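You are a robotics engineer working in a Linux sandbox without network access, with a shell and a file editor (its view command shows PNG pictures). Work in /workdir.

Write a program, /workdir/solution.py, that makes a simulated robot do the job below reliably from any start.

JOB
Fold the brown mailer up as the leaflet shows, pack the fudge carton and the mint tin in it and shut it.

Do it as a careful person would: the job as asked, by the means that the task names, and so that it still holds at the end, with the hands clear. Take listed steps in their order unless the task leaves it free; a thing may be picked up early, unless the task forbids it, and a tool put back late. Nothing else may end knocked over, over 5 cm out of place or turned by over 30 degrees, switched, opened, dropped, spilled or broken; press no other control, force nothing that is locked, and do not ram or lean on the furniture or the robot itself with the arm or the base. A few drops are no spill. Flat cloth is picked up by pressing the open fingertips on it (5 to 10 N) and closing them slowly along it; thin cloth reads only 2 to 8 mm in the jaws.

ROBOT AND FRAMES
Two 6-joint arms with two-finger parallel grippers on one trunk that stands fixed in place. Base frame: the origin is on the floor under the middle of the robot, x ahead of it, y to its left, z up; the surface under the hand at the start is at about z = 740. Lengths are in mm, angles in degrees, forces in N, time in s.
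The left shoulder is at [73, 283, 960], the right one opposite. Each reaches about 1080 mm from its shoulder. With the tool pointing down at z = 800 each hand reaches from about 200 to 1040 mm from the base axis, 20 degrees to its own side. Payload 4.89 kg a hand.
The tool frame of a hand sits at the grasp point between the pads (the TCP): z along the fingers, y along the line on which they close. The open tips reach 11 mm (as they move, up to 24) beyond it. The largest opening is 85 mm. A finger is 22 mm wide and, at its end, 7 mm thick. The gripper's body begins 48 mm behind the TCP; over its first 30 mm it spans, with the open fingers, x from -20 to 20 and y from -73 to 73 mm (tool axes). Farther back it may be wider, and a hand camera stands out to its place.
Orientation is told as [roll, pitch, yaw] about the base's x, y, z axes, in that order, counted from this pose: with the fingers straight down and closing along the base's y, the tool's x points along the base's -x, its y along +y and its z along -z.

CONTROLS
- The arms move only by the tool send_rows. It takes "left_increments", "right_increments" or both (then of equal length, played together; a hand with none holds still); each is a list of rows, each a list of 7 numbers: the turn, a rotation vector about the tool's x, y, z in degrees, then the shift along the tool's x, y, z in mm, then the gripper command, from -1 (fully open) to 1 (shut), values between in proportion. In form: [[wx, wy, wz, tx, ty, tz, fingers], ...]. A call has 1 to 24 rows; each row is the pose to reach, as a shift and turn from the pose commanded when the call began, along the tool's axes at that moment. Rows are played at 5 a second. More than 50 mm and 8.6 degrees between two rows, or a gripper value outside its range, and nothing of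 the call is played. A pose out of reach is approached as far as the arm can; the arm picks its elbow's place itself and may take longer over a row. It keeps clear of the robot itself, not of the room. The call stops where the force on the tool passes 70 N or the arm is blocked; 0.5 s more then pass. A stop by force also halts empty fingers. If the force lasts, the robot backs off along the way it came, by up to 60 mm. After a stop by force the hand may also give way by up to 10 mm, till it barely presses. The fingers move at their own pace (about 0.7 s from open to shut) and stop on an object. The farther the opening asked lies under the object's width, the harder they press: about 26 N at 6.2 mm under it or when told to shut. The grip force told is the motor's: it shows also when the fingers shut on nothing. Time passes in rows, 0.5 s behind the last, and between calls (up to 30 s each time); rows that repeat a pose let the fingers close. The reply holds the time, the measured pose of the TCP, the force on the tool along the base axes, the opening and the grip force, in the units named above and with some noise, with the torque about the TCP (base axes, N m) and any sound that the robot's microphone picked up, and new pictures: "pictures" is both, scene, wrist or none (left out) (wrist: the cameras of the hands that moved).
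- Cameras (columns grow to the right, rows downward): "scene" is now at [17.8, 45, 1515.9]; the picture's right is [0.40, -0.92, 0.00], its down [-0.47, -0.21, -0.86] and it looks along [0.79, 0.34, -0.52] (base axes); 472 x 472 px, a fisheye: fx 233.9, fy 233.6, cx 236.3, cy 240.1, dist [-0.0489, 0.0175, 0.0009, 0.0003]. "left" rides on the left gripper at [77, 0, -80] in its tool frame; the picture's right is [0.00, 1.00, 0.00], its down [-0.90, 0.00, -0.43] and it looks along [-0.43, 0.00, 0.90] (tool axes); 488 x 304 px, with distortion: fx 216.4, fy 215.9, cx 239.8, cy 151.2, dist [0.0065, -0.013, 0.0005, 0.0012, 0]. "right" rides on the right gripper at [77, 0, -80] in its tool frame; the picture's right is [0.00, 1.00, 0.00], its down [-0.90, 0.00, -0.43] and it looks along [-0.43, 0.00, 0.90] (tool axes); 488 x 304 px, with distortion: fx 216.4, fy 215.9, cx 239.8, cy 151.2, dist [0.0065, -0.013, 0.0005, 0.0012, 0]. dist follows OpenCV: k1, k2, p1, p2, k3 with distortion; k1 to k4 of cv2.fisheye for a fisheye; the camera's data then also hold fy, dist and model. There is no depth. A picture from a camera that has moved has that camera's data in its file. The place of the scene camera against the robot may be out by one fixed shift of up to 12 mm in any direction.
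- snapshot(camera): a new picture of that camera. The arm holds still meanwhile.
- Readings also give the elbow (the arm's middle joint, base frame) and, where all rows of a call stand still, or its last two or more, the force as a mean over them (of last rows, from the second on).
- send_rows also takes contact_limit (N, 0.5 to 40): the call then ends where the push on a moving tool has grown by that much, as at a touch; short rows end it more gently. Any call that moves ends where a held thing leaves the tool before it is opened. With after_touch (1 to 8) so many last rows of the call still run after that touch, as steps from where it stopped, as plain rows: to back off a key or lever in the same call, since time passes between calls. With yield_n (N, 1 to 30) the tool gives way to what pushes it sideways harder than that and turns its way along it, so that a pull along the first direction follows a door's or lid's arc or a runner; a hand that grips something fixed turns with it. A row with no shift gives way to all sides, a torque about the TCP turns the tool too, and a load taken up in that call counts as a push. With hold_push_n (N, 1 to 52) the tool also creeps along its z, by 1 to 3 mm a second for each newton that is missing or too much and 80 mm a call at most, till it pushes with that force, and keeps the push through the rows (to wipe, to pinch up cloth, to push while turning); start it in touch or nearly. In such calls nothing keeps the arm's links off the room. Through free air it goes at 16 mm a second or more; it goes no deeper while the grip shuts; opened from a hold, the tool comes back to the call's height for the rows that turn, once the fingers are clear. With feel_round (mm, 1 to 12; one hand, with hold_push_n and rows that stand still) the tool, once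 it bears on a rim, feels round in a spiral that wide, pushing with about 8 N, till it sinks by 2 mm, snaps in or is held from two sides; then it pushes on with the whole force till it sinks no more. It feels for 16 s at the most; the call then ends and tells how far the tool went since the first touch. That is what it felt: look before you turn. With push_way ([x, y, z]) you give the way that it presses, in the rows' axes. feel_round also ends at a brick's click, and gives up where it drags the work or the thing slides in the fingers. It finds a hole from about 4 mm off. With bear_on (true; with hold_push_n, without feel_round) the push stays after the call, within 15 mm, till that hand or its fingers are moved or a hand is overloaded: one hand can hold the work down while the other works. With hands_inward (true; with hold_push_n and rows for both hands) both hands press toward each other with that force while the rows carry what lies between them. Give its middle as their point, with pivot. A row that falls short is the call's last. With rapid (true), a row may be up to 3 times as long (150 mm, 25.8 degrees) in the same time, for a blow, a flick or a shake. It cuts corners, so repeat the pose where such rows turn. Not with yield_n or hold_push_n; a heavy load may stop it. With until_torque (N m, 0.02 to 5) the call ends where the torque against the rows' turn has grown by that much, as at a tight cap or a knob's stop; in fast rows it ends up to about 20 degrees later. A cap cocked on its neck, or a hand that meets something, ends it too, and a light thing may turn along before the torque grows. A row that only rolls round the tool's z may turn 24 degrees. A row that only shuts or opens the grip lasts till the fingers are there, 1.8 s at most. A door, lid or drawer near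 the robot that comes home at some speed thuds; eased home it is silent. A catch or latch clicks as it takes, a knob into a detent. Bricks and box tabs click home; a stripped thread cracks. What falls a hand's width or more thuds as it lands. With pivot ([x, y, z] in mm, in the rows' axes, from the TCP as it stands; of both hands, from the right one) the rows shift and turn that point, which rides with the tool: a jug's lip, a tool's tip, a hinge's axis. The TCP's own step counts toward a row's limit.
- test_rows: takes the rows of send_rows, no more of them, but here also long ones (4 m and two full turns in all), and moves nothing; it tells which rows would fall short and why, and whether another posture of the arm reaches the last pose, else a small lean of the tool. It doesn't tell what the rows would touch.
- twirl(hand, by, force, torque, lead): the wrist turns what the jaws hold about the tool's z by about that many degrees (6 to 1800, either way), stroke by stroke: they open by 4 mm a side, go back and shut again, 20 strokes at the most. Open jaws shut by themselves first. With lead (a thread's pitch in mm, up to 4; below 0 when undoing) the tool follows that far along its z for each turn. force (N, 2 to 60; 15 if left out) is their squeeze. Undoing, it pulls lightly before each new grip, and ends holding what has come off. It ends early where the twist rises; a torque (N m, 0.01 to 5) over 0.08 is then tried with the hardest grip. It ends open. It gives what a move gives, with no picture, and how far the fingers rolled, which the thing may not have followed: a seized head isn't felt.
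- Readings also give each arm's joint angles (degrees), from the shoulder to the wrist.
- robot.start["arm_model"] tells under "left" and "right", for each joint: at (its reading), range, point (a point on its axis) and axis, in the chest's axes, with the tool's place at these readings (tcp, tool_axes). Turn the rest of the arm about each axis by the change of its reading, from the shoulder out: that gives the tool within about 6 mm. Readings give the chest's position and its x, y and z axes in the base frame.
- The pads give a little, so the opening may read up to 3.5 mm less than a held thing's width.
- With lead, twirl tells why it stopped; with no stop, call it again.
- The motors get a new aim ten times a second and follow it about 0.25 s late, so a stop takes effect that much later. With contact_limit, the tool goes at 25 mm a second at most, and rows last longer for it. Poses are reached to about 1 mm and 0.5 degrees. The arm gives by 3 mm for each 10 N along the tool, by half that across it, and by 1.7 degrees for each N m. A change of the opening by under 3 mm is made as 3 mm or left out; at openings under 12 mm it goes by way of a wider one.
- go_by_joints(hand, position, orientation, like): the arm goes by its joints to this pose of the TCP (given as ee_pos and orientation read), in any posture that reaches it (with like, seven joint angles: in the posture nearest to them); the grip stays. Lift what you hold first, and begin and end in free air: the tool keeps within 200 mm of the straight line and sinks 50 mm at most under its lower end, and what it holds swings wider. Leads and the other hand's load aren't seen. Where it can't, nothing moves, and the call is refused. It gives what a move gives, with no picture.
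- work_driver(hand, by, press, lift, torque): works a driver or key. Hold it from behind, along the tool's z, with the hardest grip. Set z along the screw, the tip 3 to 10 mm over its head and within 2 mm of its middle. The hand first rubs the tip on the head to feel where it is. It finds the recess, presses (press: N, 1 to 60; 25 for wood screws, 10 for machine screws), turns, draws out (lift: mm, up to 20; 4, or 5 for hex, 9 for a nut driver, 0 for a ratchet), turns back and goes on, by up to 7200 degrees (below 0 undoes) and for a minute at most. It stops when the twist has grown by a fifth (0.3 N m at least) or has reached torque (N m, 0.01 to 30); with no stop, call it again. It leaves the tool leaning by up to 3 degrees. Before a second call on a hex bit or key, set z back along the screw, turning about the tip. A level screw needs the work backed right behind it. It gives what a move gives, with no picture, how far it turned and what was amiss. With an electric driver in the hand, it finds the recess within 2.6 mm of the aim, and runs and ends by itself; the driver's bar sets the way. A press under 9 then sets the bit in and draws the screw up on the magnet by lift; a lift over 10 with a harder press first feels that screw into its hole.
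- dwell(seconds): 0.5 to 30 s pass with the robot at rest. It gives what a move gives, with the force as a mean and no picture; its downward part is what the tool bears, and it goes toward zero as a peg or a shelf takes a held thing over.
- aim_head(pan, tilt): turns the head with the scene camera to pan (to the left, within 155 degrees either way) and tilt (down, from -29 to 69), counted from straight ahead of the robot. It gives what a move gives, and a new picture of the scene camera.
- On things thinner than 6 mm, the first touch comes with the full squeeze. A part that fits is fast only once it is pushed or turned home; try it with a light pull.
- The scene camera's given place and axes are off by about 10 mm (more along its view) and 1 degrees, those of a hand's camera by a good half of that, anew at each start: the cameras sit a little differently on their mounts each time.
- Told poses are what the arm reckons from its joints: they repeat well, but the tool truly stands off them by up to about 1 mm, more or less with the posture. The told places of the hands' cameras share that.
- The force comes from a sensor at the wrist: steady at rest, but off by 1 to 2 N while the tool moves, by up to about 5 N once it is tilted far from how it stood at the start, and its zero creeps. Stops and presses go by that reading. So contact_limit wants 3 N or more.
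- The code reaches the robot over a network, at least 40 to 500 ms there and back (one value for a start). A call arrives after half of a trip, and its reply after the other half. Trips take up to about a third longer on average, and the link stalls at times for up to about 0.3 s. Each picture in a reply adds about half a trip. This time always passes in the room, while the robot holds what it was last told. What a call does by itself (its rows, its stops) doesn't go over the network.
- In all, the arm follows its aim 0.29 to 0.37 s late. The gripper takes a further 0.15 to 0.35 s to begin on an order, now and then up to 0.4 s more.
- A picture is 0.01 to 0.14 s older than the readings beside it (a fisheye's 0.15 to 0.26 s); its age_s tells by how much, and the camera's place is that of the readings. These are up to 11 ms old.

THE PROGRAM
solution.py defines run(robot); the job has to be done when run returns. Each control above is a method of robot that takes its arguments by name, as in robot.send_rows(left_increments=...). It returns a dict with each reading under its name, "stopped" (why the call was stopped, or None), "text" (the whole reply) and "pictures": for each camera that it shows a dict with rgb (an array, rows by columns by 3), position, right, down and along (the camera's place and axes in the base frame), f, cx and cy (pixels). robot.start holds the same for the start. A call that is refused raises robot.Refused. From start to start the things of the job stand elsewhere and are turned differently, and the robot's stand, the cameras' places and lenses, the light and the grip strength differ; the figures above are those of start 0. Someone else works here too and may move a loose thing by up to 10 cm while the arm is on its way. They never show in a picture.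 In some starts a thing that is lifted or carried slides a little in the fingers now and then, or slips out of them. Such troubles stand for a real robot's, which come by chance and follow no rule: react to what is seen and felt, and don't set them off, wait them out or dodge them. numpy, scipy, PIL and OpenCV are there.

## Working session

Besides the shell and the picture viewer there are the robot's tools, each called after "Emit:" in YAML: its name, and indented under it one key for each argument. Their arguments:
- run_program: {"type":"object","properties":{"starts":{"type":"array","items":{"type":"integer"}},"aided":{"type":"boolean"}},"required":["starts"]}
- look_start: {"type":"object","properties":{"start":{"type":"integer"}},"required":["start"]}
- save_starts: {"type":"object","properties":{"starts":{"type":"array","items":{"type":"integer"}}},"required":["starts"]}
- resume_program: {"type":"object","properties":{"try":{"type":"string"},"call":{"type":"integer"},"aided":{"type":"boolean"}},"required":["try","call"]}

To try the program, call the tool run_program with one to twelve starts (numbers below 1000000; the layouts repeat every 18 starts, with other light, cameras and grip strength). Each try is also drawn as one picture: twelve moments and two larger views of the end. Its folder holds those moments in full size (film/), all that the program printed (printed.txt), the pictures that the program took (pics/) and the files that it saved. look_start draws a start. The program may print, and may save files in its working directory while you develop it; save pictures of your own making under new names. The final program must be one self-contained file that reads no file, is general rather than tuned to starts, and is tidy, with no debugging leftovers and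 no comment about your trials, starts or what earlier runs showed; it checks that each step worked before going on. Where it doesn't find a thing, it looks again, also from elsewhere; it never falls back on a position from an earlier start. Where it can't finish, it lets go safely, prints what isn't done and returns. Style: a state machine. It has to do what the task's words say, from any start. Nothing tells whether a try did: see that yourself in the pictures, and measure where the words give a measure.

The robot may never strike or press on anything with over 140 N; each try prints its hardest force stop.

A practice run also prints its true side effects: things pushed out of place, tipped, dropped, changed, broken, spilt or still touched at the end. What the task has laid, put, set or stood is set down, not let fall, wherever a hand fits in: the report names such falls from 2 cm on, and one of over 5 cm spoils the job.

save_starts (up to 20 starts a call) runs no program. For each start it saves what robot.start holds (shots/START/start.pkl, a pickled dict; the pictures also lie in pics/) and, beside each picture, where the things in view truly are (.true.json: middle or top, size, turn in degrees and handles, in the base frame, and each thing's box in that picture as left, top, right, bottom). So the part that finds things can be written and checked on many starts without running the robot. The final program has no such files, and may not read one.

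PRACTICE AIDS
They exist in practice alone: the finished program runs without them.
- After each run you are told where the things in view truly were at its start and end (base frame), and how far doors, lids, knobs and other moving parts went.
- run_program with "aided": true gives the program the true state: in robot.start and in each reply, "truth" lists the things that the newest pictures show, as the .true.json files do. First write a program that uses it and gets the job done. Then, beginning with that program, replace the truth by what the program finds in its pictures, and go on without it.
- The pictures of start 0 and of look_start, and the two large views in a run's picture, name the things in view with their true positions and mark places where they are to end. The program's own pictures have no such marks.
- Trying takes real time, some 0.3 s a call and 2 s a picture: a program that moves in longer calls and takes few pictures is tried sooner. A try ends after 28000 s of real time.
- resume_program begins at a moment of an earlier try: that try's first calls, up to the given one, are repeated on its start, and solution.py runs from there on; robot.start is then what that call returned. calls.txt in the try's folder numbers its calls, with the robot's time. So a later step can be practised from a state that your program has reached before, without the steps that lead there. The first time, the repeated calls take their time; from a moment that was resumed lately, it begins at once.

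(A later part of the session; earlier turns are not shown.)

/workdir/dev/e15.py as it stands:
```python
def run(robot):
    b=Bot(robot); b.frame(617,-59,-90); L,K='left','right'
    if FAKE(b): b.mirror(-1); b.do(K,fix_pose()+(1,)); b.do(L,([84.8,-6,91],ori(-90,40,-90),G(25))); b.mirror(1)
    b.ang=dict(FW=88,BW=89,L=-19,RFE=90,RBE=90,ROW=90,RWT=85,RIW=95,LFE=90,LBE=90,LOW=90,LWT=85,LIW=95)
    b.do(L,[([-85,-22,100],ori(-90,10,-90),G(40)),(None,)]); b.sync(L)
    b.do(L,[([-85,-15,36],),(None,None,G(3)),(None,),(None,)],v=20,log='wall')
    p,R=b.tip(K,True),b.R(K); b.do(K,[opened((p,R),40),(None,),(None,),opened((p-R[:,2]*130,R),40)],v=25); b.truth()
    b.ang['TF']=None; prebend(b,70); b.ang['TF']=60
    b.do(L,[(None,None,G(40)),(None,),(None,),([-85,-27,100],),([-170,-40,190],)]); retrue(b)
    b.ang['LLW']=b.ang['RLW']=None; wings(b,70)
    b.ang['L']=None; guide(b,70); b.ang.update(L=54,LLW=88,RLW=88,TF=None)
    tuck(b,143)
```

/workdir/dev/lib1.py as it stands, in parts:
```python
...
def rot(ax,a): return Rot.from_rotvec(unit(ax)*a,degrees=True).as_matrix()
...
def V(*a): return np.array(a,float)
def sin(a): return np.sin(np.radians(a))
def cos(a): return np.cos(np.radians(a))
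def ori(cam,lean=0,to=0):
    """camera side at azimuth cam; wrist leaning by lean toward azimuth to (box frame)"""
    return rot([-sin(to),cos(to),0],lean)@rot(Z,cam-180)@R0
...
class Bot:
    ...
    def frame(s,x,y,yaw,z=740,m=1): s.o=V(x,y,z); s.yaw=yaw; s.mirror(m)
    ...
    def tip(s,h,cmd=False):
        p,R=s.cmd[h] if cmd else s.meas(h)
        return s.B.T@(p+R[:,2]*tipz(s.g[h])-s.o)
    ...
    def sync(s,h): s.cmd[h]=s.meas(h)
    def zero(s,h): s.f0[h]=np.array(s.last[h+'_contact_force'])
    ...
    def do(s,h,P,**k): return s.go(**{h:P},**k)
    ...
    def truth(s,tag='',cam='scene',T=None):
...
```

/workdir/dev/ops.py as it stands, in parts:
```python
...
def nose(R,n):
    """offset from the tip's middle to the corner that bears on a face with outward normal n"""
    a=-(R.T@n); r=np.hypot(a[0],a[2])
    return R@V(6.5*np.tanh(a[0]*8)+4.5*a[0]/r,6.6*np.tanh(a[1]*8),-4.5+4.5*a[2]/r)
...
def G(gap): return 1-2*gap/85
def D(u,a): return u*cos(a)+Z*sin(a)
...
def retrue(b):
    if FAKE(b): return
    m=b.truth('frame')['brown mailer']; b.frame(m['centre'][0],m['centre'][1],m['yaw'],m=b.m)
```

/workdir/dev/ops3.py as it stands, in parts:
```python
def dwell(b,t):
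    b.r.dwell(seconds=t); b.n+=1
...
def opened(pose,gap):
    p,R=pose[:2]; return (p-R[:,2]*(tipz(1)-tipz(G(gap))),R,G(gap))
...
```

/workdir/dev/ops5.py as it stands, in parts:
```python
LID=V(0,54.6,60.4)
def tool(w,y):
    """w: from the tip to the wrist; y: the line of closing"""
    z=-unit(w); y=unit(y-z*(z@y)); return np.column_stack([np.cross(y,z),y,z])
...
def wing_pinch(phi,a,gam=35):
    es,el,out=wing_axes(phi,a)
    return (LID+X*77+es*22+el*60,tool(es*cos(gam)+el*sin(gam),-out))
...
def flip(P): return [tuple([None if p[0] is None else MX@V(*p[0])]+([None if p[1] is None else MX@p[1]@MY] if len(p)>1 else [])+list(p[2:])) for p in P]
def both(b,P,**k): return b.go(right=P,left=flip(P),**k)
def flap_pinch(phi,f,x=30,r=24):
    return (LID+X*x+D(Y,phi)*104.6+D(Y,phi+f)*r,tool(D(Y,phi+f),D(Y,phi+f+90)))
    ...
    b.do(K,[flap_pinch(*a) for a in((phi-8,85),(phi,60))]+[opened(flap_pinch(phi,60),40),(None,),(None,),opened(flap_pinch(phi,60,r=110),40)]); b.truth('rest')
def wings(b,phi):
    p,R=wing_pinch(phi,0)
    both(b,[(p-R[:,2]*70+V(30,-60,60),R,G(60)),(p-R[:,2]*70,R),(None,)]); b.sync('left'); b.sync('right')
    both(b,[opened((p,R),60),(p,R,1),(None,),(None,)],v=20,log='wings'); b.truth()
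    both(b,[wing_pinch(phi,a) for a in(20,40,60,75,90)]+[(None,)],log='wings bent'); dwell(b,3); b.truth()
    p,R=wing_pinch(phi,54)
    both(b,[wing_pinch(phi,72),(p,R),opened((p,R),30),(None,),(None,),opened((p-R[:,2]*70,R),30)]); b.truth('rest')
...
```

```bash
cd /workdir; head -c 5000 runs/030_start0/printed.txt; cat runs/030_start0/calls.txt | tail -52 | head -30; ls runs/030_start0/pics | tail -60 | tr '\n' ' '
```

```text
[2] wall L tip[-85.3 -14.4  35.4] cmd[-85. -15.  36.] F[-0.2  0.5  0. ] gap 9.7  
  TRUTH  (array([0., 0., 3.]), 0.0, 1) BW=89 FW=89 LBE=90 LFE=90 LIW=88 LOW=90 LWT=92 L=-19 RFE=90 RIW=99 RWT=80
[6] flap R tip[ 29.8  98.6 181.6] cmd[ 30.   98.6 181.2] F[ 0.6  0.1 -0.4] gap 2.9  
  TRUTH  (array([0., 0., 3.]), 0.0, 1) BW=89 FW=89 LBE=90 LFE=90 LIW=88 LOW=90 LWT=92 L=-21 RIW=99 RWT=80
[8] flap bent R tip[ 29.9  88.4 156.1] cmd[ 30.   90.  153.7] F[-2.7 -0.5  1.5] gap 2.9  
  TRUTH  (array([0., 0., 2.]), 0.0, 0) BW=87 FW=89 LBE=90 LFE=90 LIW=88 LOW=90 LWT=92 L=-29 RBE=90 RWT=80 TF=106
  TRUTH rest (array([-0., -1.,  2.]), 0.0, 1) BW=90 FW=89 LBE=90 LFE=90 LIW=88 LOW=90 LWT=92 L=-20 RFE=90 RIW=99 RWT=80 TF=54
  TRUTH frame (array([-0., -1.,  1.]), 0.0, 0) BW=90 LBE=90 LFE=90 LIW=89 LOW=90 LWT=91 L=-20 RIW=99 RWT=80 TF=54
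[15] wings L tip[-99.   75.5 116.8] cmd[-99.   75.1 116.8] F[ 1.2 -1.4  1.4] gap 2.9 R tip[ 98.3  74.7 116.6] cmd[ 99.   75.1 116.8] F[-0.1  0.3 -0.9] gap 2.9  
  TRUTH  (array([0., 0., 2.]), 0.0, 0) LBE=90 LIW=89 LOW=90 LWT=91 L=-20 RBE=90 RIW=99 ROW=90 RWT=80 TF=54
[17] wings bent L tip[-77.2  54.4 125.5] cmd[-77.   54.4 124.3] F[ 1.2 -0.4  3. ] gap 3.2 R tip[ 77.   54.  124.4] cmd[ 77.   54.4 124.3] F[-1.4  0.4 -1.3] gap 3.2  
  TRUTH  (array([-1., -1.,  2.]), 0.0, 0) LBE=90 LIW=89 LLW=90 LOW=90 LWT=91 L=-20 RBE=90 RFE=90 RIW=99 RLW=89 ROW=90 RWT=80 TF=54
  TRUTH rest (array([-1., -1.,  1.]), 0.0, 0) LBE=90 LFE=90 LIW=89 LLW=50 LOW=90 LWT=91 L=-19 RBE=90 RIW=99 RLW=50 ROW=90 RWT=80 TF=54
[23] (85, 96) L tip[-84.1  33.8 134.7] cmd[-83.6  33.5 133.5] F[-1.9 -0.5  1.2] gap 0.0 R tip[ 84.3  33.5 134.2] cmd[ 83.6  33.5 133.5] F[3.7 0.9 0.3] gap 0.0  
  TRUTH  (array([ -0., -13.,   1.]), 0.0, 0) LBE=90 LIW=89 LLW=101 LOW=90 LWT=91 L=-12 RBE=90 RIW=99 RLW=101 ROW=90 RWT=80 TF=54
[25] (115, 97) L tip[-83.5  -3.6 112.5] cmd[-83.1  -3.7 112.2] F[-0.6 -0.4  0.8] gap 0.0 R tip[ 84.2  -4.1 112.8] cmd[ 83.1  -3.7 112.2] F[ 1.3  0.5 -0.1] gap 0.0  
  TRUTH  (array([ -0., -27.,   1.]), 0.0, 0) LBE=90 LIW=89 LLW=98 LOW=90 LWT=91 L=-10 RBE=90 RIW=99 RLW=96 ROW=90 RWT=80 TF=54
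[27] (135, 96) L tip[-83.6 -19.9  89.2] cmd[-83.6 -20.3  88.7] F[ 0.6 -0.6  0.7] gap 0.0 R tip[ 84.6 -20.6  89.5] cmd[ 83.6 -20.3  88.7] F[ 1.1  1.  -0.7] gap 0.0  
  TRUTH  (array([ -1., -28.,   1.]), 0.0, 0) LBE=90 LFE=90 LIW=89 LLW=71 LOW=90 LWT=91 RBE=90 RFE=90 RIW=99 RLW=68 ROW=90 RWT=80
[29] (146, 94) L tip[-84.7 -25.7  73.8] cmd[-84.6 -25.7  73.8] F[ 1.5 -0.4  0.8] gap 0.0 R tip[ 85.2 -25.8  73.4] cmd[ 84.6 -25.7  73.8] F[ 0.1 -0.1 -1.1] gap 0.0  
  TRUTH  (array([ -1., -32.,   2.]), 0.0, 0) LBE=90 LFE=90 LIW=89 LLW=68 LOW=90 LWT=91 RBE=90 RFE=90 RIW=99 RLW=66 ROW=90 RWT=80
  TRUTH wings in (array([ -0., -35.,   1.]), 0.0, 0) LFE=90 LIW=89 LLW=56 LOW=90 LWT=91 L=-17 RFE=90 RIW=99 RLW=55 ROW=90 RWT=80 TF=54
[36] (146, 85) R tip[  0.4 -62.7  88.4] cmd[ -0.  -62.8  88.1] F[-0.7  0.2 -0.3] gap 0.0  
  TRUTH  (array([  5., -64.,   1.]), 7.0, 0) BW=91 FW=90 LFE=90 LIW=89 LLW=55 LOW=90 LWT=91 L=-16 RIW=99 RLW=55 RWT=80 TF=54
[38] (148, 110) R tip[ -0.5 -50.7  78.3] cmd[ -0.  -50.8  77.6] F[-0.4  0.4  0.6] gap 0.0  
  TRUTH  (array([  5., -64.,   1.]), 7.0, 0) BW=91 FW=90 LFE=90 LIW=89 LLW=55 LOW=90 LWT=91 L=-16 RIW=99 RLW=55 RWT=80 TF=54
[40] (159, 106) R tip[ -0.2 -56.3  59.3] cmd[ -0.  -55.6  58.9] F[-0.8  1.1  0.6] gap 0.0  
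  TRUTH  (array([  5., -64.,   1.]), 7.0, 0) BW=91 FW=90 LFE=90 LIW=89 LLW=55 LOW=90 LWT=91 L=-16 RFE=90 RIW=99 ROW=90 RWT=80
  TRUTH let go (array([  5., -64.,   1.]), 7.0, 0) BW=91 FW=90 LFE=90 LIW=89 LLW=55 LOW=90 LWT=91 L=-16 RIW=99 RLW=55 RWT=80 TF=54
[45] pressed R tip[ -0.3 -40.   62.4] cmd[ -0. -40.  62.] F[-0.5  0.7  0.5] gap 0.0  
  TRUTH  (array([  5., -64.,   1.]), 7.0, 0) BW=91 FW=90 LIW=89 LLW=55 LOW=90 LWT=91 L=-16 RIW=99 RLW=55 ROW=90 RWT=80 TF=54
  TRUTH end (array([  5., -64.,   1.]), 7.0, 0) BW=91 FW=90 LIW=89 LLW=55 LOW=90 LWT=91 L=-16 RIW=99 RLW=55 ROW=90 RWT=80 TF=54
  TRUTH end (array([  5., -64.,   1.]), 7.0, 0) BW=91 FW=90 LIW=89 LLW=55 LOW=90 LWT=91 L=-16 RIW=99 RLW=55 ROW=90 RWT=80 TF=54
210 378.1 s snapshot
211 379.9 s send_rows
212 382.1 s send_rows
213 385.3 s send_rows
214 385.5 s snapshot
215 388.2 s send_rows
216 391.6 s send_rows
217 391.8 s snapshot
218 395.6 s send_rows
219 395.7 s snapshot
220 399.5 s send_rows
221 399.6 s snapshot
222 402.2 s send_rows
223 402.3 s snapshot
224 407.1 s send_rows
225 410.7 s send_rows
226 410.8 s snapshot
227 414.4 s send_rows
228 418.0 s dwell
229 418.1 s snapshot
230 421.7 s send_rows
231 421.8 s snapshot
232 425.4 s send_rows
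233 428.2 s send_rows
234 428.3 s snapshot
235 430.5 s send_rows
236 430.6 s snapshot
237 432.4 s send_rows
238 432.5 s snapshot
239 434.0 s send_rows
257_scene.json 257_scene.png 261_scene.json 261_scene.png 264_scene.json 264_scene.png 266_scene.json 266_scene.png 268_scene.json 268_scene.png 270_scene.json 270_scene.png 273_scene.json 273_scene.png 276_scene.json 276_scene.png 278_scene.json 278_scene.png 281_scene.json 281_scene.png 283_scene.json 283_scene.png 285_scene.json 285_scene.png 287_scene.json 287_scene.png 289_left.json 289_left.png 289_right.json 289_right.png 289_scene.json 289_scene.png 290_scene.json 290_scene.png 293_right.json 293_right.png 294_scene.json 294_scene.png 295_right.json 295_right.png 296_scene.json 296_scene.png 297_right.json 297_right.png 298_scene.json 298_scene.png 300_scene.json 300_scene.png 303_scene.json 303_scene.png 305_right.json 305_right.png 305_scene.json 305_scene.png 306_scene.json 306_scene.png 308_scene.json 308_scene.png 
```

View /workdir/runs/030_start0/film.png

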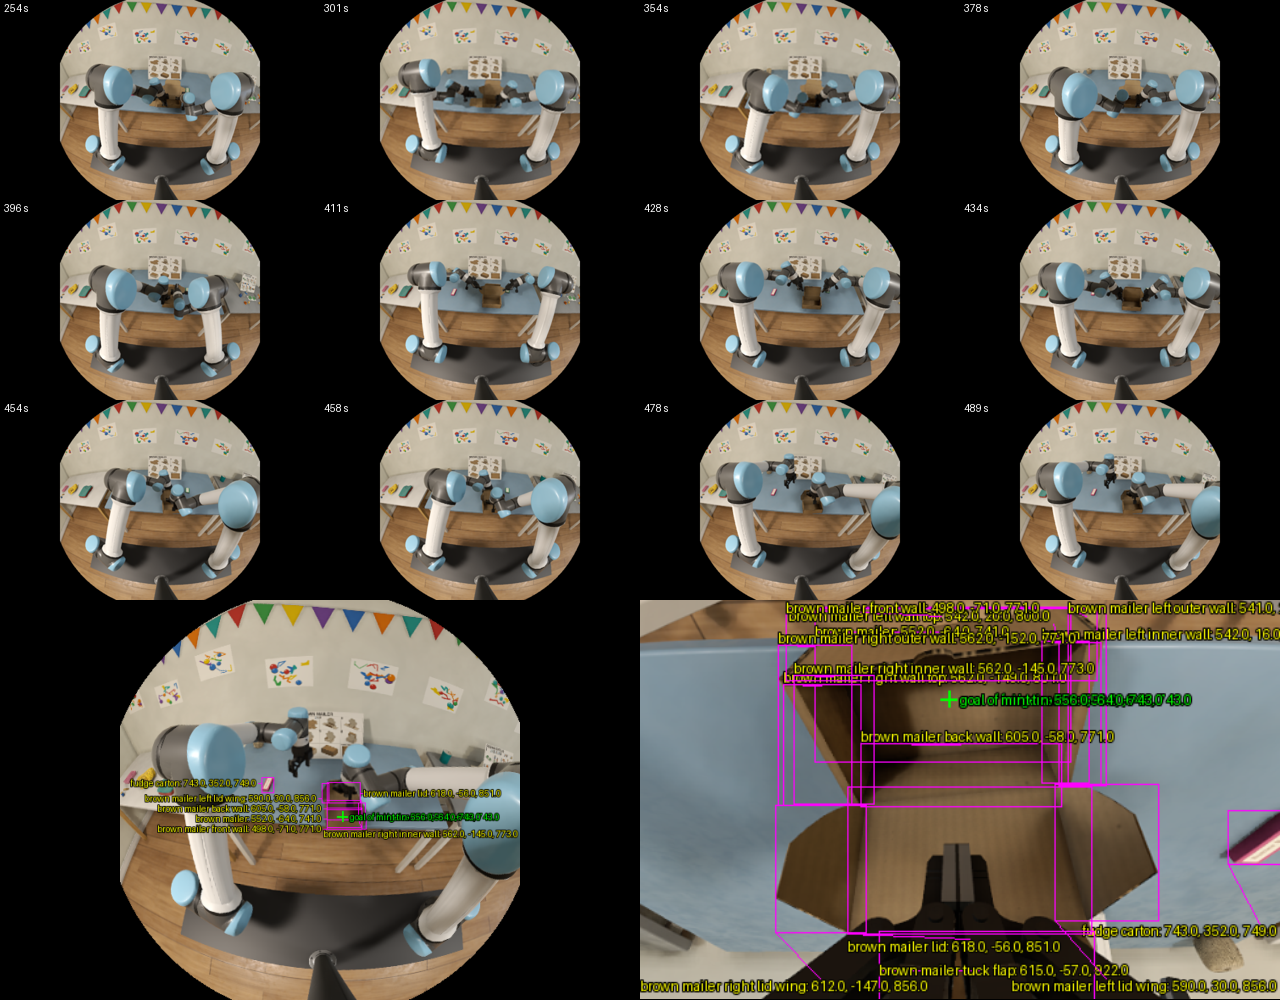

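```bash
cd /workdir/dev
python3 - <<'E'
s=open('ops5.py').read()
i=s.index('def wings('); 
s=s[:i]+'''def wings(b,phi,over=152,back=112):
    p,R=wing_pinch(phi,0)
    both(b,[(p-R[:,2]*70+V(30,-60,60),R,G(60)),(p-R[:,2]*70,R),(None,)]); b.sync('left'); b.sync('right')
    both(b,[opened((p,R),60),(p,R,1),(None,),(None,)],v=20,log='wings'); b.truth()
    both(b,[wing_pinch(f,0) for f in np.linspace(phi,over,8)[1:]]+[(None,)],w=6,log='lid bent'); dwell(b,4); b.truth()
    both(b,[wing_pinch(f,0) for f in np.linspace(over,back,4)[1:]]+[wing_pinch(back,a) for a in(20,40,60,80,100)]+[(None,)],log='wings bent'); dwell(b,2); b.truth()
    p,R=wing_pinch(back,56)
    both(b,[wing_pinch(back,78),(p,R),opened((p,R),30),(None,),(None,),opened((p-R[:,2]*70,R),30)]); b.truth('rest')
def plough_pose(phi,a,c,r=31,l=56,gam=35):
    """the front finger bears on the wing at angle a; the rear one stands c behind the lid"""
    el,n=D(Y,phi),D(Y,phi+90)
    x=77+r*cos(a)+1.4*sin(a)+4.5; h=r*sin(a)-1.4*cos(a)-6.6*np.clip((100-a)/20,0,1); gap=h+1.4+c
    return (LID+X*x+el*l+n*(h-gap/2),tool(X*cos(gam)+el*sin(gam),n),G(gap))
def plough(b,phi,over=162):
    p,R,g=plough_pose(phi,45,12)
    both(b,[(p-R[:,2]*60,R,g),(None,)]); b.sync('left'); b.sync('right')
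    for P in(((45,12),(60,12),(75,11),(90,10)),((105,8),(120,4),(135,0)),((150,0),(over,0))):
        both(b,[plough_pose(phi,*a) for a in P]+[(None,),(None,)],v=6,log='plough %d'%P[-1][0]); b.truth()
    dwell(b,4); b.truth()
    P=[plough_pose(phi,*a) for a in((145,1),(130,4),(115,8),(100,10),(80,12))]
    both(b,P+[(P[-1][0]-R[:,2]*70,)],v=6,pic='both'); b.truth('rest')
def flap_push(phi,f,r=32):
    n=D(Y,phi+f-90); R=ori(-90,30,-90)
    return (LID+D(Y,phi)*104.6+D(Y,phi+f)*r+n*1.4-nose(R,n),R)
def tuck(b,phi,f):
    L,K='left','right'; R=ori(90,25,180)
    b.do(L,[([-170,60,170],ori(135),-1),([-40,100,120],R,-1),([0,80,32],),([0,67.5,32],),(None,)],v=30)
    p,R=flap_push(phi,f)
    b.do(K,[([150,-80,200],ori(-45,25,-45),1),(p+V(0,-10,40),R),(None,)]); b.sync(K); b.zero(K); b.zero(L)
    for P in(((phi,f),(128,f+4)),((136,70),(142,82)),((145,98),(147,110)),((154,110),(160,104))):
        b.do(K,[flap_push(*a) for a in P]+[(None,)],v=5,log=str(P[-1]),pic='wrist'); b.truth()
    p=b.tip(K,True); b.do(K,[(p+V(0,-15,5),),(p+V(0,-15,70),)],v=12); b.truth('let go')
    b.do(L,[([0,80,32],),([-40,100,120],),([-200,60,170],ori(150))])
    b.do(K,[([0,-30,125],ori(-90,20,-90)),([0,-36,80],),([0,-40,62],),(None,)],v=8,log='pressed'); b.truth()
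    dwell(b,8); b.do(K,([0,-60,150],),pic='both'); b.truth('end'); dwell(b,10); b.truth('end')
'''
open('ops5.py','w').write(s)
open('e16.py','w').write('''def run(robot):
    b=Bot(robot); b.frame(616,-59,-90); L,K='left','right'
    if FAKE(b): b.do(K,opened(flap_pinch(70,60,r=110),40)); b.do(L,([-170,-40,190],ori(-90,10,-90),G(40)))
    b.ang=dict(FW=88,BW=89,L=-19,RFE=90,RBE=90,ROW=90,RWT=85,RIW=95,LFE=90,LBE=90,LOW=90,LWT=85,LIW=95,TF=54)
    retrue(b)
    b.ang['L']=None; wings(b,70)
    b.ang.update(L=23,LLW=None,RLW=None); retrue(b); phi=112 if FAKE(b) else b.T['lid']['now']+b.T.get('back wall',{'now':90})['now']
    plough(b,phi); b.ang.update(L=54,LLW=95,RLW=95,TF=None)
    retrue(b); phi=112 if FAKE(b) else b.T['lid']['now']+b.T.get('back wall',{'now':90})['now']
    tuck(b,phi,54)
''')
E
./mk lib1.py model.py ops.py ops2.py ops3.py ops4.py ops5.py e16.py; python3 off.py 0
```

```text
  step  4
   CHECK call 5: 8 Larm-table
  step  6
   CHECK call 6: -13 arm-arm
  step  8
   CHECK call 7: 7 Rarm-table
  step rest 9
  step  11
   CHECK call 10: 14 Rknuckle-L+6
  step  12
   CHECK call 11: 9 Lknuckle-L+6
  step  13
  step  14
   CHECK call 12: 13 Rknuckle-L+6
  step rest 15
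   CHECK call 13: 7 Llink-BW+6
   CHECK call 14: 7 Llink-BW+6
   CHECK call 15: 7 Llink-BW+6
  step  18
   CHECK call 16: 7 Llink-BW+6
  step  19
   CHECK call 17: 7 Llink-BW+6
  step  20
   CHECK call 18: 7 Llink-BW+6
  step  21
   CHECK call 19: 7 Llink-BW+6
  step let go 22
   CHECK call 20: 13 Lknuckle-L+6
   CHECK call 21: 10 Rknuckle-L+6
  step  24
  step end 26
  step end 27
worst (np.float64(-13.193503753761831), 'arm-arm', 6) t 77 {'left': array([  13.,   29.,    0.,   86.,  115.,   90., -107.]), 'right': array([ 27.,  18.,   0., 112., 148.,  99.,  26.])}
```

```bash
cd /workdir/dev; python3 - <<'E'
s=open('ops5.py').read()
s=s.replace('''    both(b,[wing_pinch(f,0) for f in np.linspace(phi,over,8)[1:]]+[(None,)],w=6,log='lid bent'); dwell(b,4); b.truth()
    both(b,[wing_pinch(f,0) for f in np.linspace(over,back,4)[1:]]+[wing_pinch(back,a) for a in(20,40,60,80,100)]+[(None,)],log='wings bent'); dwell(b,2); b.truth()
''','''    both(b,[wing_pinch(back,a) for a in(20,40,60,80,94)]+[(None,)],log='wings bent'); dwell(b,3); b.truth()
''').replace("def wings(b,phi,over=152,back=112):","def wings(b,phi):\n    back=phi").replace("wing_pinch(back,56)","wing_pinch(back,53)")
s=s.replace("l=56,gam=35","l=54,gam=42")
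s=s.replace('''    dwell(b,4); b.truth()
    P=[plough_pose(phi,''','''    both(b,[plough_pose(f,over,0) for f in np.linspace(phi,143,8)[1:]]+[(None,)],w=6,log='lid bent'); dwell(b,3); b.truth(); phi=114
    both(b,[plough_pose(f,over,0) for f in(133,123,phi)]+[(None,)],w=6,log='back'); b.truth(); R=plough_pose(phi,90,0)[1]
    P=[plough_pose(phi,''')
s=s.replace("L,K='left','right'; R=ori(90,25,180)","L,K='left','right'; R=rot(X,-10)@ori(90,22,180)")
open('ops5.py','w').write(s)
s=open('e16.py').read()
s=s.replace("b.ang.update(L=23,LLW=None,RLW=None); retrue(b); phi=112","retrue(b); phi=70")
open('e16.py','w').write(s)
E
./mk lib1.py model.py ops.py ops2.py ops3.py ops4.py ops5.py e16.py; python3 off.py 0
```

```text
  step  4
  step  6
  step rest 7
  step  9
  step  10
  step  11
  step  13
  step  14
  step rest 15
   CHECK call 14: 7 Lknuckle-BW+6
   CHECK call 15: 7 Lknuckle-BW+6
   CHECK call 16: 7 Lknuckle-BW+6
  step  18
   CHECK call 17: 7 Lknuckle-BW+6
  step  19
   CHECK call 18: 7 Lknuckle-BW+6
  step  20
   CHECK call 19: 7 Lknuckle-BW+6
  step  21
   CHECK call 20: 7 Lknuckle-BW+6
  step let go 22
   CHECK call 22: 10 Rknuckle-L+6
  step  24
  step end 26
  step end 27
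worst (np.float64(7.403661190201137), 'Lknuckle-BW+6', 14) t 77 {'left': array([  13.,   29.,    0.,   86.,  115.,   90., -107.]), 'right': array([ 27.,  18.,   0., 112., 148.,  99.,  26.])}
```

```bash
cd /workdir/dev; sed -i 's/rot(X,-10)@ori(90,22,180)/rot(X,-18)@ori(90,20,180)/; s/(\[0,67.5,32\],)/([0,66,32],)/' ops5.py; ./mk lib1.py model.py ops.py ops2.py ops3.py ops4.py ops5.py e16.py; python3 off.py 0 | grep -v step
```

```text
   CHECK call 14: 7 Lknuckle-BW+6
   CHECK call 15: 7 Lknuckle-BW+6
   CHECK call 16: 7 Lknuckle-BW+6
   CHECK call 17: 7 Lknuckle-BW+6
   CHECK call 18: 7 Lknuckle-BW+6
   CHECK call 19: 7 Lknuckle-BW+6
   CHECK call 20: 7 Lknuckle-BW+6
   CHECK call 22: 10 Rknuckle-L+6
worst (np.float64(7.084760141517594), 'Lknuckle-BW+6', 14) t 77 {'left': array([  13.,   29.,    0.,   86.,  115.,   90., -107.]), 'right': array([ 27.,  18.,   0., 112., 148.,  99.,  26.])}
```

Emit:
resume_program:
  try: "030_start0"
  call: 223
  aided: true

```text
start 0: the program ran to its end; ended at 504 s after 45 calls; force stops 0; side effects: none; picture: runs/031_start0/film.png
truly, at the start (base frame, mm): brown mailer middle [685.0, 101.0, 741.0], turned 168.0 degrees; fudge carton middle [743.0, 352.0, 749.0], turned 175.0 degrees; brown mailer inside top [684.0, 97.0, 743.0], turned 168.0 degrees; mint tin middle [812.0, -246.0, 749.0], turned 172.0 degrees; brown mailer tuck flap middle [632.0, -137.0, 741.0], turned to -0.0 degrees (shut 90.0, open 0.0); brown mailer left lid wing middle [745.0, -83.0, 741.0], turned to 0.0 degrees (shut 90.0, open 0.0); brown mailer lid middle [649.0, -61.0, 741.0], turned to -0.0 degrees (shut 90.0, open 0.0); brown mailer right front ear middle [596.0, 204.0, 741.0], turned to -0.0 degrees (shut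 90.0, open 0.0); brown mailer front wall middle [703.0, 182.0, 741.0], turned to 0.0 degrees (shut 90.0, open 0.0); brown mailer left back ear middle [773.0, -3.0, 741.0], turned to 0.0 degrees (shut 90.0, open 0.0); brown mailer right lid wing middle [553.0, -40.0, 741.0], turned to 0.0 degrees (shut 90.0, open 0.0); brown mailer back wall middle [667.0, 19.0, 741.0], turned to -0.0 degrees (shut 90.0, open 0.0); brown mailer right outer wall middle [570.0, 126.0, 741.0], turned to -0.0 degrees (shut 90.0, open 0.0); brown mailer left front ear middle [809.0, 158.0, 741.0], turned to -0.0 degrees (shut 90.0, open 0.0); brown mailer right wall top middle [538.0, 133.0, 741.0], turned to -0.0 degrees (shut 90.0, open 0.0); brown mailer right inner wall middle [506.0, 140.0, 741.0], turned to -0.0 degrees (shut 90.0, open 0.0)
truly, at the end (base frame, mm): brown mailer middle [626.0, 34.0, 741.0], turned -99.0 degrees; fudge carton middle [743.0, 352.0, 749.0], turned 175.0 degrees; brown mailer inside top [630.0, 34.0, 743.0], turned -99.0 degrees; mint tin middle [812.0, -246.0, 749.0], turned 172.0 degrees; brown mailer tuck flap middle [612.0, 36.0, 900.0], turned to 58.7 degrees (shut 90.0, open 0.0); brown mailer lid middle [658.0, 29.0, 849.0], turned to 23.2 degrees (shut 90.0, open 0.0); brown mailer left lid wing middle [650.0, 104.0, 841.0], turned to 101.7 degrees (shut 90.0, open 0.0); brown mailer front wall middle [572.0, 43.0, 771.0], turned to 89.5 degrees (shut 90.0, open 0.0); brown mailer right lid wing middle [627.0, -48.0, 841.0], turned to 77.9 degrees (shut 90.0, open 0.0); brown mailer left wall top middle [639.0, 119.0, 800.0], turned to 90.7 degrees (shut 90.0, open 0.0); brown mailer right wall top middle [613.0, -50.0, 801.0], turned to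 82.1 degrees (shut 90.0, open 0.0); brown mailer left inner wall middle [638.0, 115.0, 771.0], turned to 88.6 degrees (shut 90.0, open 0.0); brown mailer left outer wall middle [639.0, 122.0, 771.0], turned to 89.5 degrees (shut 90.0, open 0.0); brown mailer right front ear middle [583.0, -45.0, 770.0], turned to 89.5 degrees (shut 90.0, open 0.0); brown mailer right inner wall middle [614.0, -46.0, 772.0], turned to 97.1 degrees (shut 90.0, open 0.0); brown mailer right outer wall middle [613.0, -53.0, 771.0], turned to 89.6 degrees (shut 90.0, open 0.0)
truly, parts that move: brown mailer tuck flap turns from 90 (shut) to 0 (open) degrees: -0 at the start, -0 to 105.7 on the way, 58.7 at the end; brown mailer left lid wing turns from 90 (shut) to 0 (open) degrees: 0 at the start, -0.5 to 171.1 on the way, 101.7 at the end; brown mailer lid turns from 90 (shut) to 0 (open) degrees: -0 at the start, -28.9 to 49 on the way, 23.2 at the end; brown mailer right front ear turns from 90 (shut) to 0 (open) degrees: -0 at the start, -0 to 89.5 on the way, 89.5 at the end; brown mailer front wall turns from 90 (shut) to 0 (open) degrees: 0 at the start, 0 to 89.5 on the way, 89.5 at the end; brown mailer left back ear turns from 90 (shut) to 0 (open) degrees: 0 at the start, 0 to 89.6 on the way, 89.5 at the end; brown mailer right lid wing turns from 90 (shut) to 0 (open) degrees: 0 at the start, 0 to 133.2 on the way, 77.9 at the end; brown mailer back wall turns from 90 (shut) to 0 (open) degrees: -0 at the start, -0 to 90.9 on the way, 90.2 at the end
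-20.1,  -3.7,   3. ]), 1.0, 2) BW=90 LBE=90 LIW=89 LLW=171 LOW=90 LWT=91 L=-20 RIW=99 RLW=133 ROW=90 RWT=80 TF=50
[18] lid bent L tip[-52.8   7.8  89.9] cmd[-52.4   8.6  89.1] F[-1.1 -1.8  1.1] gap 11.2 R tip[52.5  7.3 90.2] cmd[52.4  8.6 89.1] F[ 0.1 -0.2  1.3] gap 13.7  
  TRUTH  (array([-24.1,  -3.6,   1. ]), 1.0, 0) LBE=90 LFE=90 LIW=89 LLW=171 LOW=90 LWT=91 L=49 RIW=99 RLW=125 ROW=90 RWT=80 TF=50
[21] back L tip[-52.4  28.  108.2] cmd[-52.4  28.3 107.8] F[-0.  -1.3  1. ] gap 11.5 R tip[ 52.2  27.8 107.4] cmd[ 52.4  28.3 107.8] F[-0.2 -0.9 -2.3] gap 13.3  
  TRUTH  (array([-26. ,  -1.5,   4. ]), 1.0, 1) BW=91 LBE=90 LFE=90 LIW=89 LLW=170 LOW=90 LWT=91 L=22 RIW=99 RLW=126 ROW=90 RWT=80 TF=50
  TRUTH rest (array([-136.9,    4.4,   32. ]), 12.0, 18) BW=91 FW=90 LIW=89 LLW=135 LOW=90 LWT=91 L=22 RBE=90 RIW=99 RLW=78 RWT=80 TF=50
  TRUTH frame (array([-136.9,    4.4,   32. ]), 12.0, 18) BW=91 FW=90 LIW=89 LLW=135 LOW=90 LWT=91 L=22 RBE=90 RIW=99 RLW=78 RWT=80 TF=50
[28] (128, 58) R tip[ -0.4 -34.4 145.2] cmd[  0.  -34.4 144.7] F[-2.  -0.3  2.5] gap 0.0  
  TRUTH  (array([ 41.7, -28.1,   1. ]), -11.0, 0) BW=90 FW=90 LIW=89 LLW=102 LOW=90 LWT=91 L=24 RBE=90 RIW=97 RLW=80 RWT=82 TF=93
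[30] (142, 82) R tip[  0.  -57.2  99. ] cmd[ -0.  -58.1  99.8] F[-0.9  0.6  1. ] gap 0.0  
  TRUTH  (array([ 43.6, -24.4,   1. ]), -12.0, 0) BW=90 FW=90 LIW=89 LLW=102 LOW=90 LWT=91 L=27 RFE=90 RIW=97 RLW=82 RWT=82 TF=59
[32] (147, 110) R tip[ -0.1 -48.9  79.4] cmd[ -0.  -49.5  80.4] F[0.4 0.6 1.2] gap 0.0  
  TRUTH  (array([ 43.6, -24.4,   1. ]), -12.0, 0) BW=90 FW=90 LIW=89 LLW=102 LOW=90 LWT=91 L=27 RFE=90 RIW=97 RLW=82 ROW=90 RWT=82 TF=59
[34] (160, 104) R tip[ -0.7 -55.6  57.4] cmd[  0.  -56.3  57.8] F[-0.1  0.1  1.1] gap 0.0  
  TRUTH  (array([ 43.4, -25.4,   1. ]), -12.0, 0) BW=90 FW=90 LIW=89 LLW=102 LOW=90 LWT=91 L=27 RFE=90 RIW=97 RLW=82 ROW=90 RWT=82 TF=59
  TRUTH let go (array([ 41.1, -35.2,   1. ]), -9.0, 0) BW=90 FW=89 LIW=89 LLW=102 LOW=90 LWT=91 L=26 RBE=90 RFE=90 RIW=97 RLW=82 RWT=82 TF=59
[39] pressed R tip[ -0.4 -39.3  62.7] cmd[ -0. -40.  62.] F[-1.2  0.3  3. ] gap 0.0  
  TRUTH  (array([42.7, -1.7,  1. ]), -22.0, 0) BW=90 FW=90 LIW=89 LLW=102 LOW=90 LWT=91 L=23 RFE=90 RIW=97 RLW=78 ROW=90 RWT=82 TF=59
  TRUTH end (array([42.7, -1.7,  1. ]), -22.0, 0) FW=90 LIW=89 LLW=102 LOW=90 LWT=91 L=23 RFE=90 RIW=97 RLW=78 ROW=90 RWT=82 TF=59
  TRUTH end (array([42.7, -1.7,  1. ]), -22.0, 0) FW=90 LIW=89 LLW=102 LOW=90 LWT=91 L=23 RFE=90 RIW=97 RLW=78 ROW=90 RWT=82 TF=59
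```

```bash
cd /workdir; head -c 2600 runs/031_start0/printed.txt; ls runs/031_start0/pics | grep png | tr '\n' ' '
```

```text
  TRUTH frame (array([0., 0., 1.]), 0.0, 0) BW=90 LBE=90 LFE=90 LIW=89 LOW=90 LWT=91 L=-20 RIW=99 ROW=90 RWT=80 TF=54
[3] wings L tip[-98.4  74.7 117.1] cmd[-99.   75.1 116.8] F[ 0.7 -1.5  0.8] gap 2.9 R tip[ 99.6  75.7 117.2] cmd[ 99.   75.1 116.8] F[-0.8 -0.3 -0.3] gap 2.9  
  TRUTH  (array([0., 0., 2.]), 0.0, 0) LBE=90 LFE=90 LIW=89 LOW=90 LWT=91 L=-20 RIW=99 ROW=90 RWT=80 TF=54
[5] wings bent L tip[-75.2  54.1 125. ] cmd[-75.5  54.5 124.3] F[ 0.3 -0.1  0.1] gap 2.9 R tip[ 75.9  54.9 125.4] cmd[ 75.5  54.5 124.3] F[-0.6  0.4  1.9] gap 3.2  
  TRUTH  (array([ 1., -0.,  2.]), 1.0, 0) BW=90 LBE=90 LFE=90 LIW=89 LLW=93 LOW=90 LWT=91 L=-20 RIW=99 RLW=94 ROW=90 RWT=80 TF=54
  TRUTH rest (array([ 2., -0.,  1.]), 1.0, 0) LBE=90 LFE=90 LIW=89 LLW=52 LOW=90 LWT=91 L=-20 RIW=99 RLW=53 ROW=90 RWT=80 TF=54
  TRUTH frame (array([ 2., -0.,  1.]), 1.0, 0) LBE=90 LFE=90 LIW=89 LLW=52 LOW=90 LWT=91 L=-20 RIW=99 RLW=53 ROW=90 RWT=80 TF=54
[12] plough 90 L tip[-83.3  65.3 113.2] cmd[-82.9  65.8 113.9] F[-1.4 -1.6  0.8] gap 40.3 R tip[ 83.8  65.4 113.7] cmd[ 82.9  65.8 113.9] F[ 2.  -0.  -1.2] gap 40.0  
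  TRUTH  (array([-0.1, -8. ,  2. ]), 0.0, 1) BW=90 LBE=90 LIW=89 LLW=98 LOW=90 LWT=91 L=-19 RIW=99 RLW=96 ROW=90 RWT=80 TF=54
[14] plough 135 L tip[-61.1  62.9 114.8] cmd[-60.6  63.3 114.8] F[ 0.1 -0.7  1.7] gap 22.7 R tip[ 61.   63.3 114.7] cmd[ 60.6  63.3 114.8] F[ 2.1 -0.2 -0.4] gap 24.5  
  TRUTH  (array([-17.1,  -3.7,   3. ]), -1.0, 2) BW=90 LBE=90 LIW=89 LLW=153 LOW=90 LWT=91 L=-19 RIW=99 RLW=112 ROW=90 RWT=80 TF=54
   ( stopped in row 5 (right hand): the held thing left the tool; the commanded pose is now the measured one )
[16] plough 162 L tip[-54.   68.6 111.4] cmd[-54.   68.6 111.4] F[-0.6 -0.7  1.2] gap 10.8 R tip[ 53.4  69.3 113.1] cmd[ 53.4  69.3 113.1] F[ 1.4 -1.1 -0.7] gap 13.3 stopped in row 5 (right hand): the held thing left the tool; the comma 
  TRUTH  (array([-20.1,  -3.7,   3. ]), 1.0, 2) BW=90 LBE=90 LIW=89 LLW=171 LOW=90 LWT=91 L=-20 RIW=99 RLW=133 ROW=90 RWT=80 TF=50
[18] lid bent L tip[-52.8   7.8  89.9] cmd[-52.4   8.6  89.1] F[-1.1 -1.8  1.1] gap 11.2 R tip[52.5  7.3 90.2] cmd[52.4  8.6 89.1] F[ 0.1 -0.2  1.3] gap 13.7  
  TRUTH  (array([-24.1,  -3.6,   1. ]), 1.0, 0) LBE=90 LFE=90 LIW=89 LLW=171 LOW=90 LWT=91 L=49 RIW=99 RLW=125 ROW=90 RWT=80 TF=50
[21] back L tip[-52.4  28.  108.2] cmd[-52.4  28.3 107.8] F[-0.  -1.3  1. ] gap 11.5 R tip[ 52.2  27.8 107.4] cmd[ 52.4  28.3 107.8] F[-0.2 -0.9 -2.3] gap 13.3  
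  TRUTH  (array([-26. ,  -1.5,   4. ]), 1.0, 1) BW=91 LBE=90 LFE=90 LIW=89 LLW=170 LOW=90 LWT=91 L=22 RIW=99 RLW=126 ROW=90 RWT=80 TF=50
273_scene.png 274_scene.png 277_scene.png 280_scene.png 282_scene.png 283_scene.png 286_scene.png 288_scene.png 290_scene.png 293_scene.png 295_scene.png 296_left.png 296_right.png 296_scene.png 297_scene.png 298_scene.png 301_right.png 302_scene.png 303_right.png 304_scene.png 305_right.png 306_scene.png 307_right.png 308_scene.png 310_scene.png 313_scene.png 315_right.png 315_scene.png 316_scene.png 318_scene.png 
```

```bash
cd /workdir/dev
python3 - <<'E'
s=open('ops5.py').read()
i=s.index('def wings('); j=s.index('def flap_push(phi,f,r=32)')
s=s[:i]+'''def side(b,h,P,**k): return b.do(h,P if h=='right' else flip(P),**k)
def plough_pose(phi,a,c,r=31,l=54,gam=42):
    """the front finger bears on the wing at angle a; the rear one stands c behind the lid"""
    el,n=D(Y,phi),D(Y,phi+90)
    x=77+r*cos(a)+1.4*sin(a)+4.5; h=r*sin(a)-1.4*cos(a)-6.6*np.clip((100-a)/20,0,1); gap=h+1.4+c
    return (LID+X*x+el*l+n*(h-gap/2),tool(X*cos(gam)+el*sin(gam),n),G(gap))
def wings(b,phi,over=160):
    p,R=wing_pinch(phi,0)
    both(b,[(p-R[:,2]*70+V(30,-60,60),R,G(60)),(p-R[:,2]*70,R),(None,)]); b.sync('left'); b.sync('right')
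    both(b,[opened((p,R),60),(p,R,1),(None,),(None,)],v=20,log='wings'); b.truth()
    both(b,[wing_pinch(phi,a) for a in(20,40,60,80,94)]+[(None,)],log='wings bent'); dwell(b,2)
    p,R=wing_pinch(phi,53); both(b,[wing_pinch(phi,75),(p,R),(None,)]); b.truth('rest')
    for h in('right','left'):
        q,Q,g=plough_pose(phi,45,12)
        side(b,h,[opened((p,R),30),(None,),(None,),opened((p-R[:,2]*60,R),30),(q-Q[:,2]*50,Q,g),(None,)]); b.sync(h); b.truth('free')
        for P in(((45,12),(60,12),(75,11),(90,10)),((105,8),(120,4),(135,0)),((150,0),(over,0))):
            side(b,h,[plough_pose(phi,*a) for a in P]+[(None,),(None,)],v=6,log='plough %d'%P[-1][0]); b.truth()
    both(b,[plough_pose(f,over,0) for f in np.linspace(phi,146,8)[1:]]+[(None,)],w=6,log='lid bent'); dwell(b,3); b.truth(); phi=116
    both(b,[plough_pose(f,over,0) for f in(136,126,phi)]+[(None,)],w=6,log='back'); b.truth(); R=plough_pose(phi,90,0)[1]
    P=[plough_pose(phi,*a) for a in((145,1),(130,4),(115,8),(100,12),(80,16))]
    for h in('right','left'):
        side(b,h,P+[(P[-1][0]-R[:,2]*80,)],v=6,pic='both'); b.truth('rest')
'''+s[j:]
open('ops5.py','w').write(s)
s=open('e16.py').read()
s=s.replace("""    retrue(b); phi=70 if FAKE(b) else b.T['lid']['now']+b.T.get('back wall',{'now':90})['now']
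    plough(b,phi); ""","    ")
open('e16.py','w').write(s)
E
cat e16.py; ./mk lib1.py model.py ops.py ops2.py ops3.py ops4.py ops5.py e16.py; python3 off.py 0 | grep -v step
```

```text
def run(robot):
    b=Bot(robot); b.frame(616,-59,-90); L,K='left','right'
    if FAKE(b): b.do(K,opened(flap_pinch(70,60,r=110),40)); b.do(L,([-170,-40,190],ori(-90,10,-90),G(40)))
    b.ang=dict(FW=88,BW=89,L=-19,RFE=90,RBE=90,ROW=90,RWT=85,RIW=95,LFE=90,LBE=90,LOW=90,LWT=85,LIW=95,TF=54)
    retrue(b)
    b.ang['L']=None; wings(b,70)
    b.ang.update(L=54,LLW=95,RLW=95,TF=None)
    retrue(b); phi=112 if FAKE(b) else b.T['lid']['now']+b.T.get('back wall',{'now':90})['now']
    tuck(b,phi,54)
   CHECK call 19: 7 Lknuckle-BW+6
   CHECK call 20: 7 Lknuckle-BW+6
   CHECK call 21: 7 Lknuckle-BW+6
   CHECK call 22: 7 Lknuckle-BW+6
   CHECK call 23: 7 Lknuckle-BW+6
   CHECK call 24: 7 Lknuckle-BW+6
   CHECK call 25: 7 Lknuckle-BW+6
   CHECK call 27: 10 Rknuckle-L+6
worst (np.float64(7.0847601415175845), 'Lknuckle-BW+6', 19) t 97 {'left': array([  13.,   29.,    0.,   86.,  115.,   90., -107.]), 'right': array([ 27.,  18.,   0., 112., 148.,  99.,  26.])}
```

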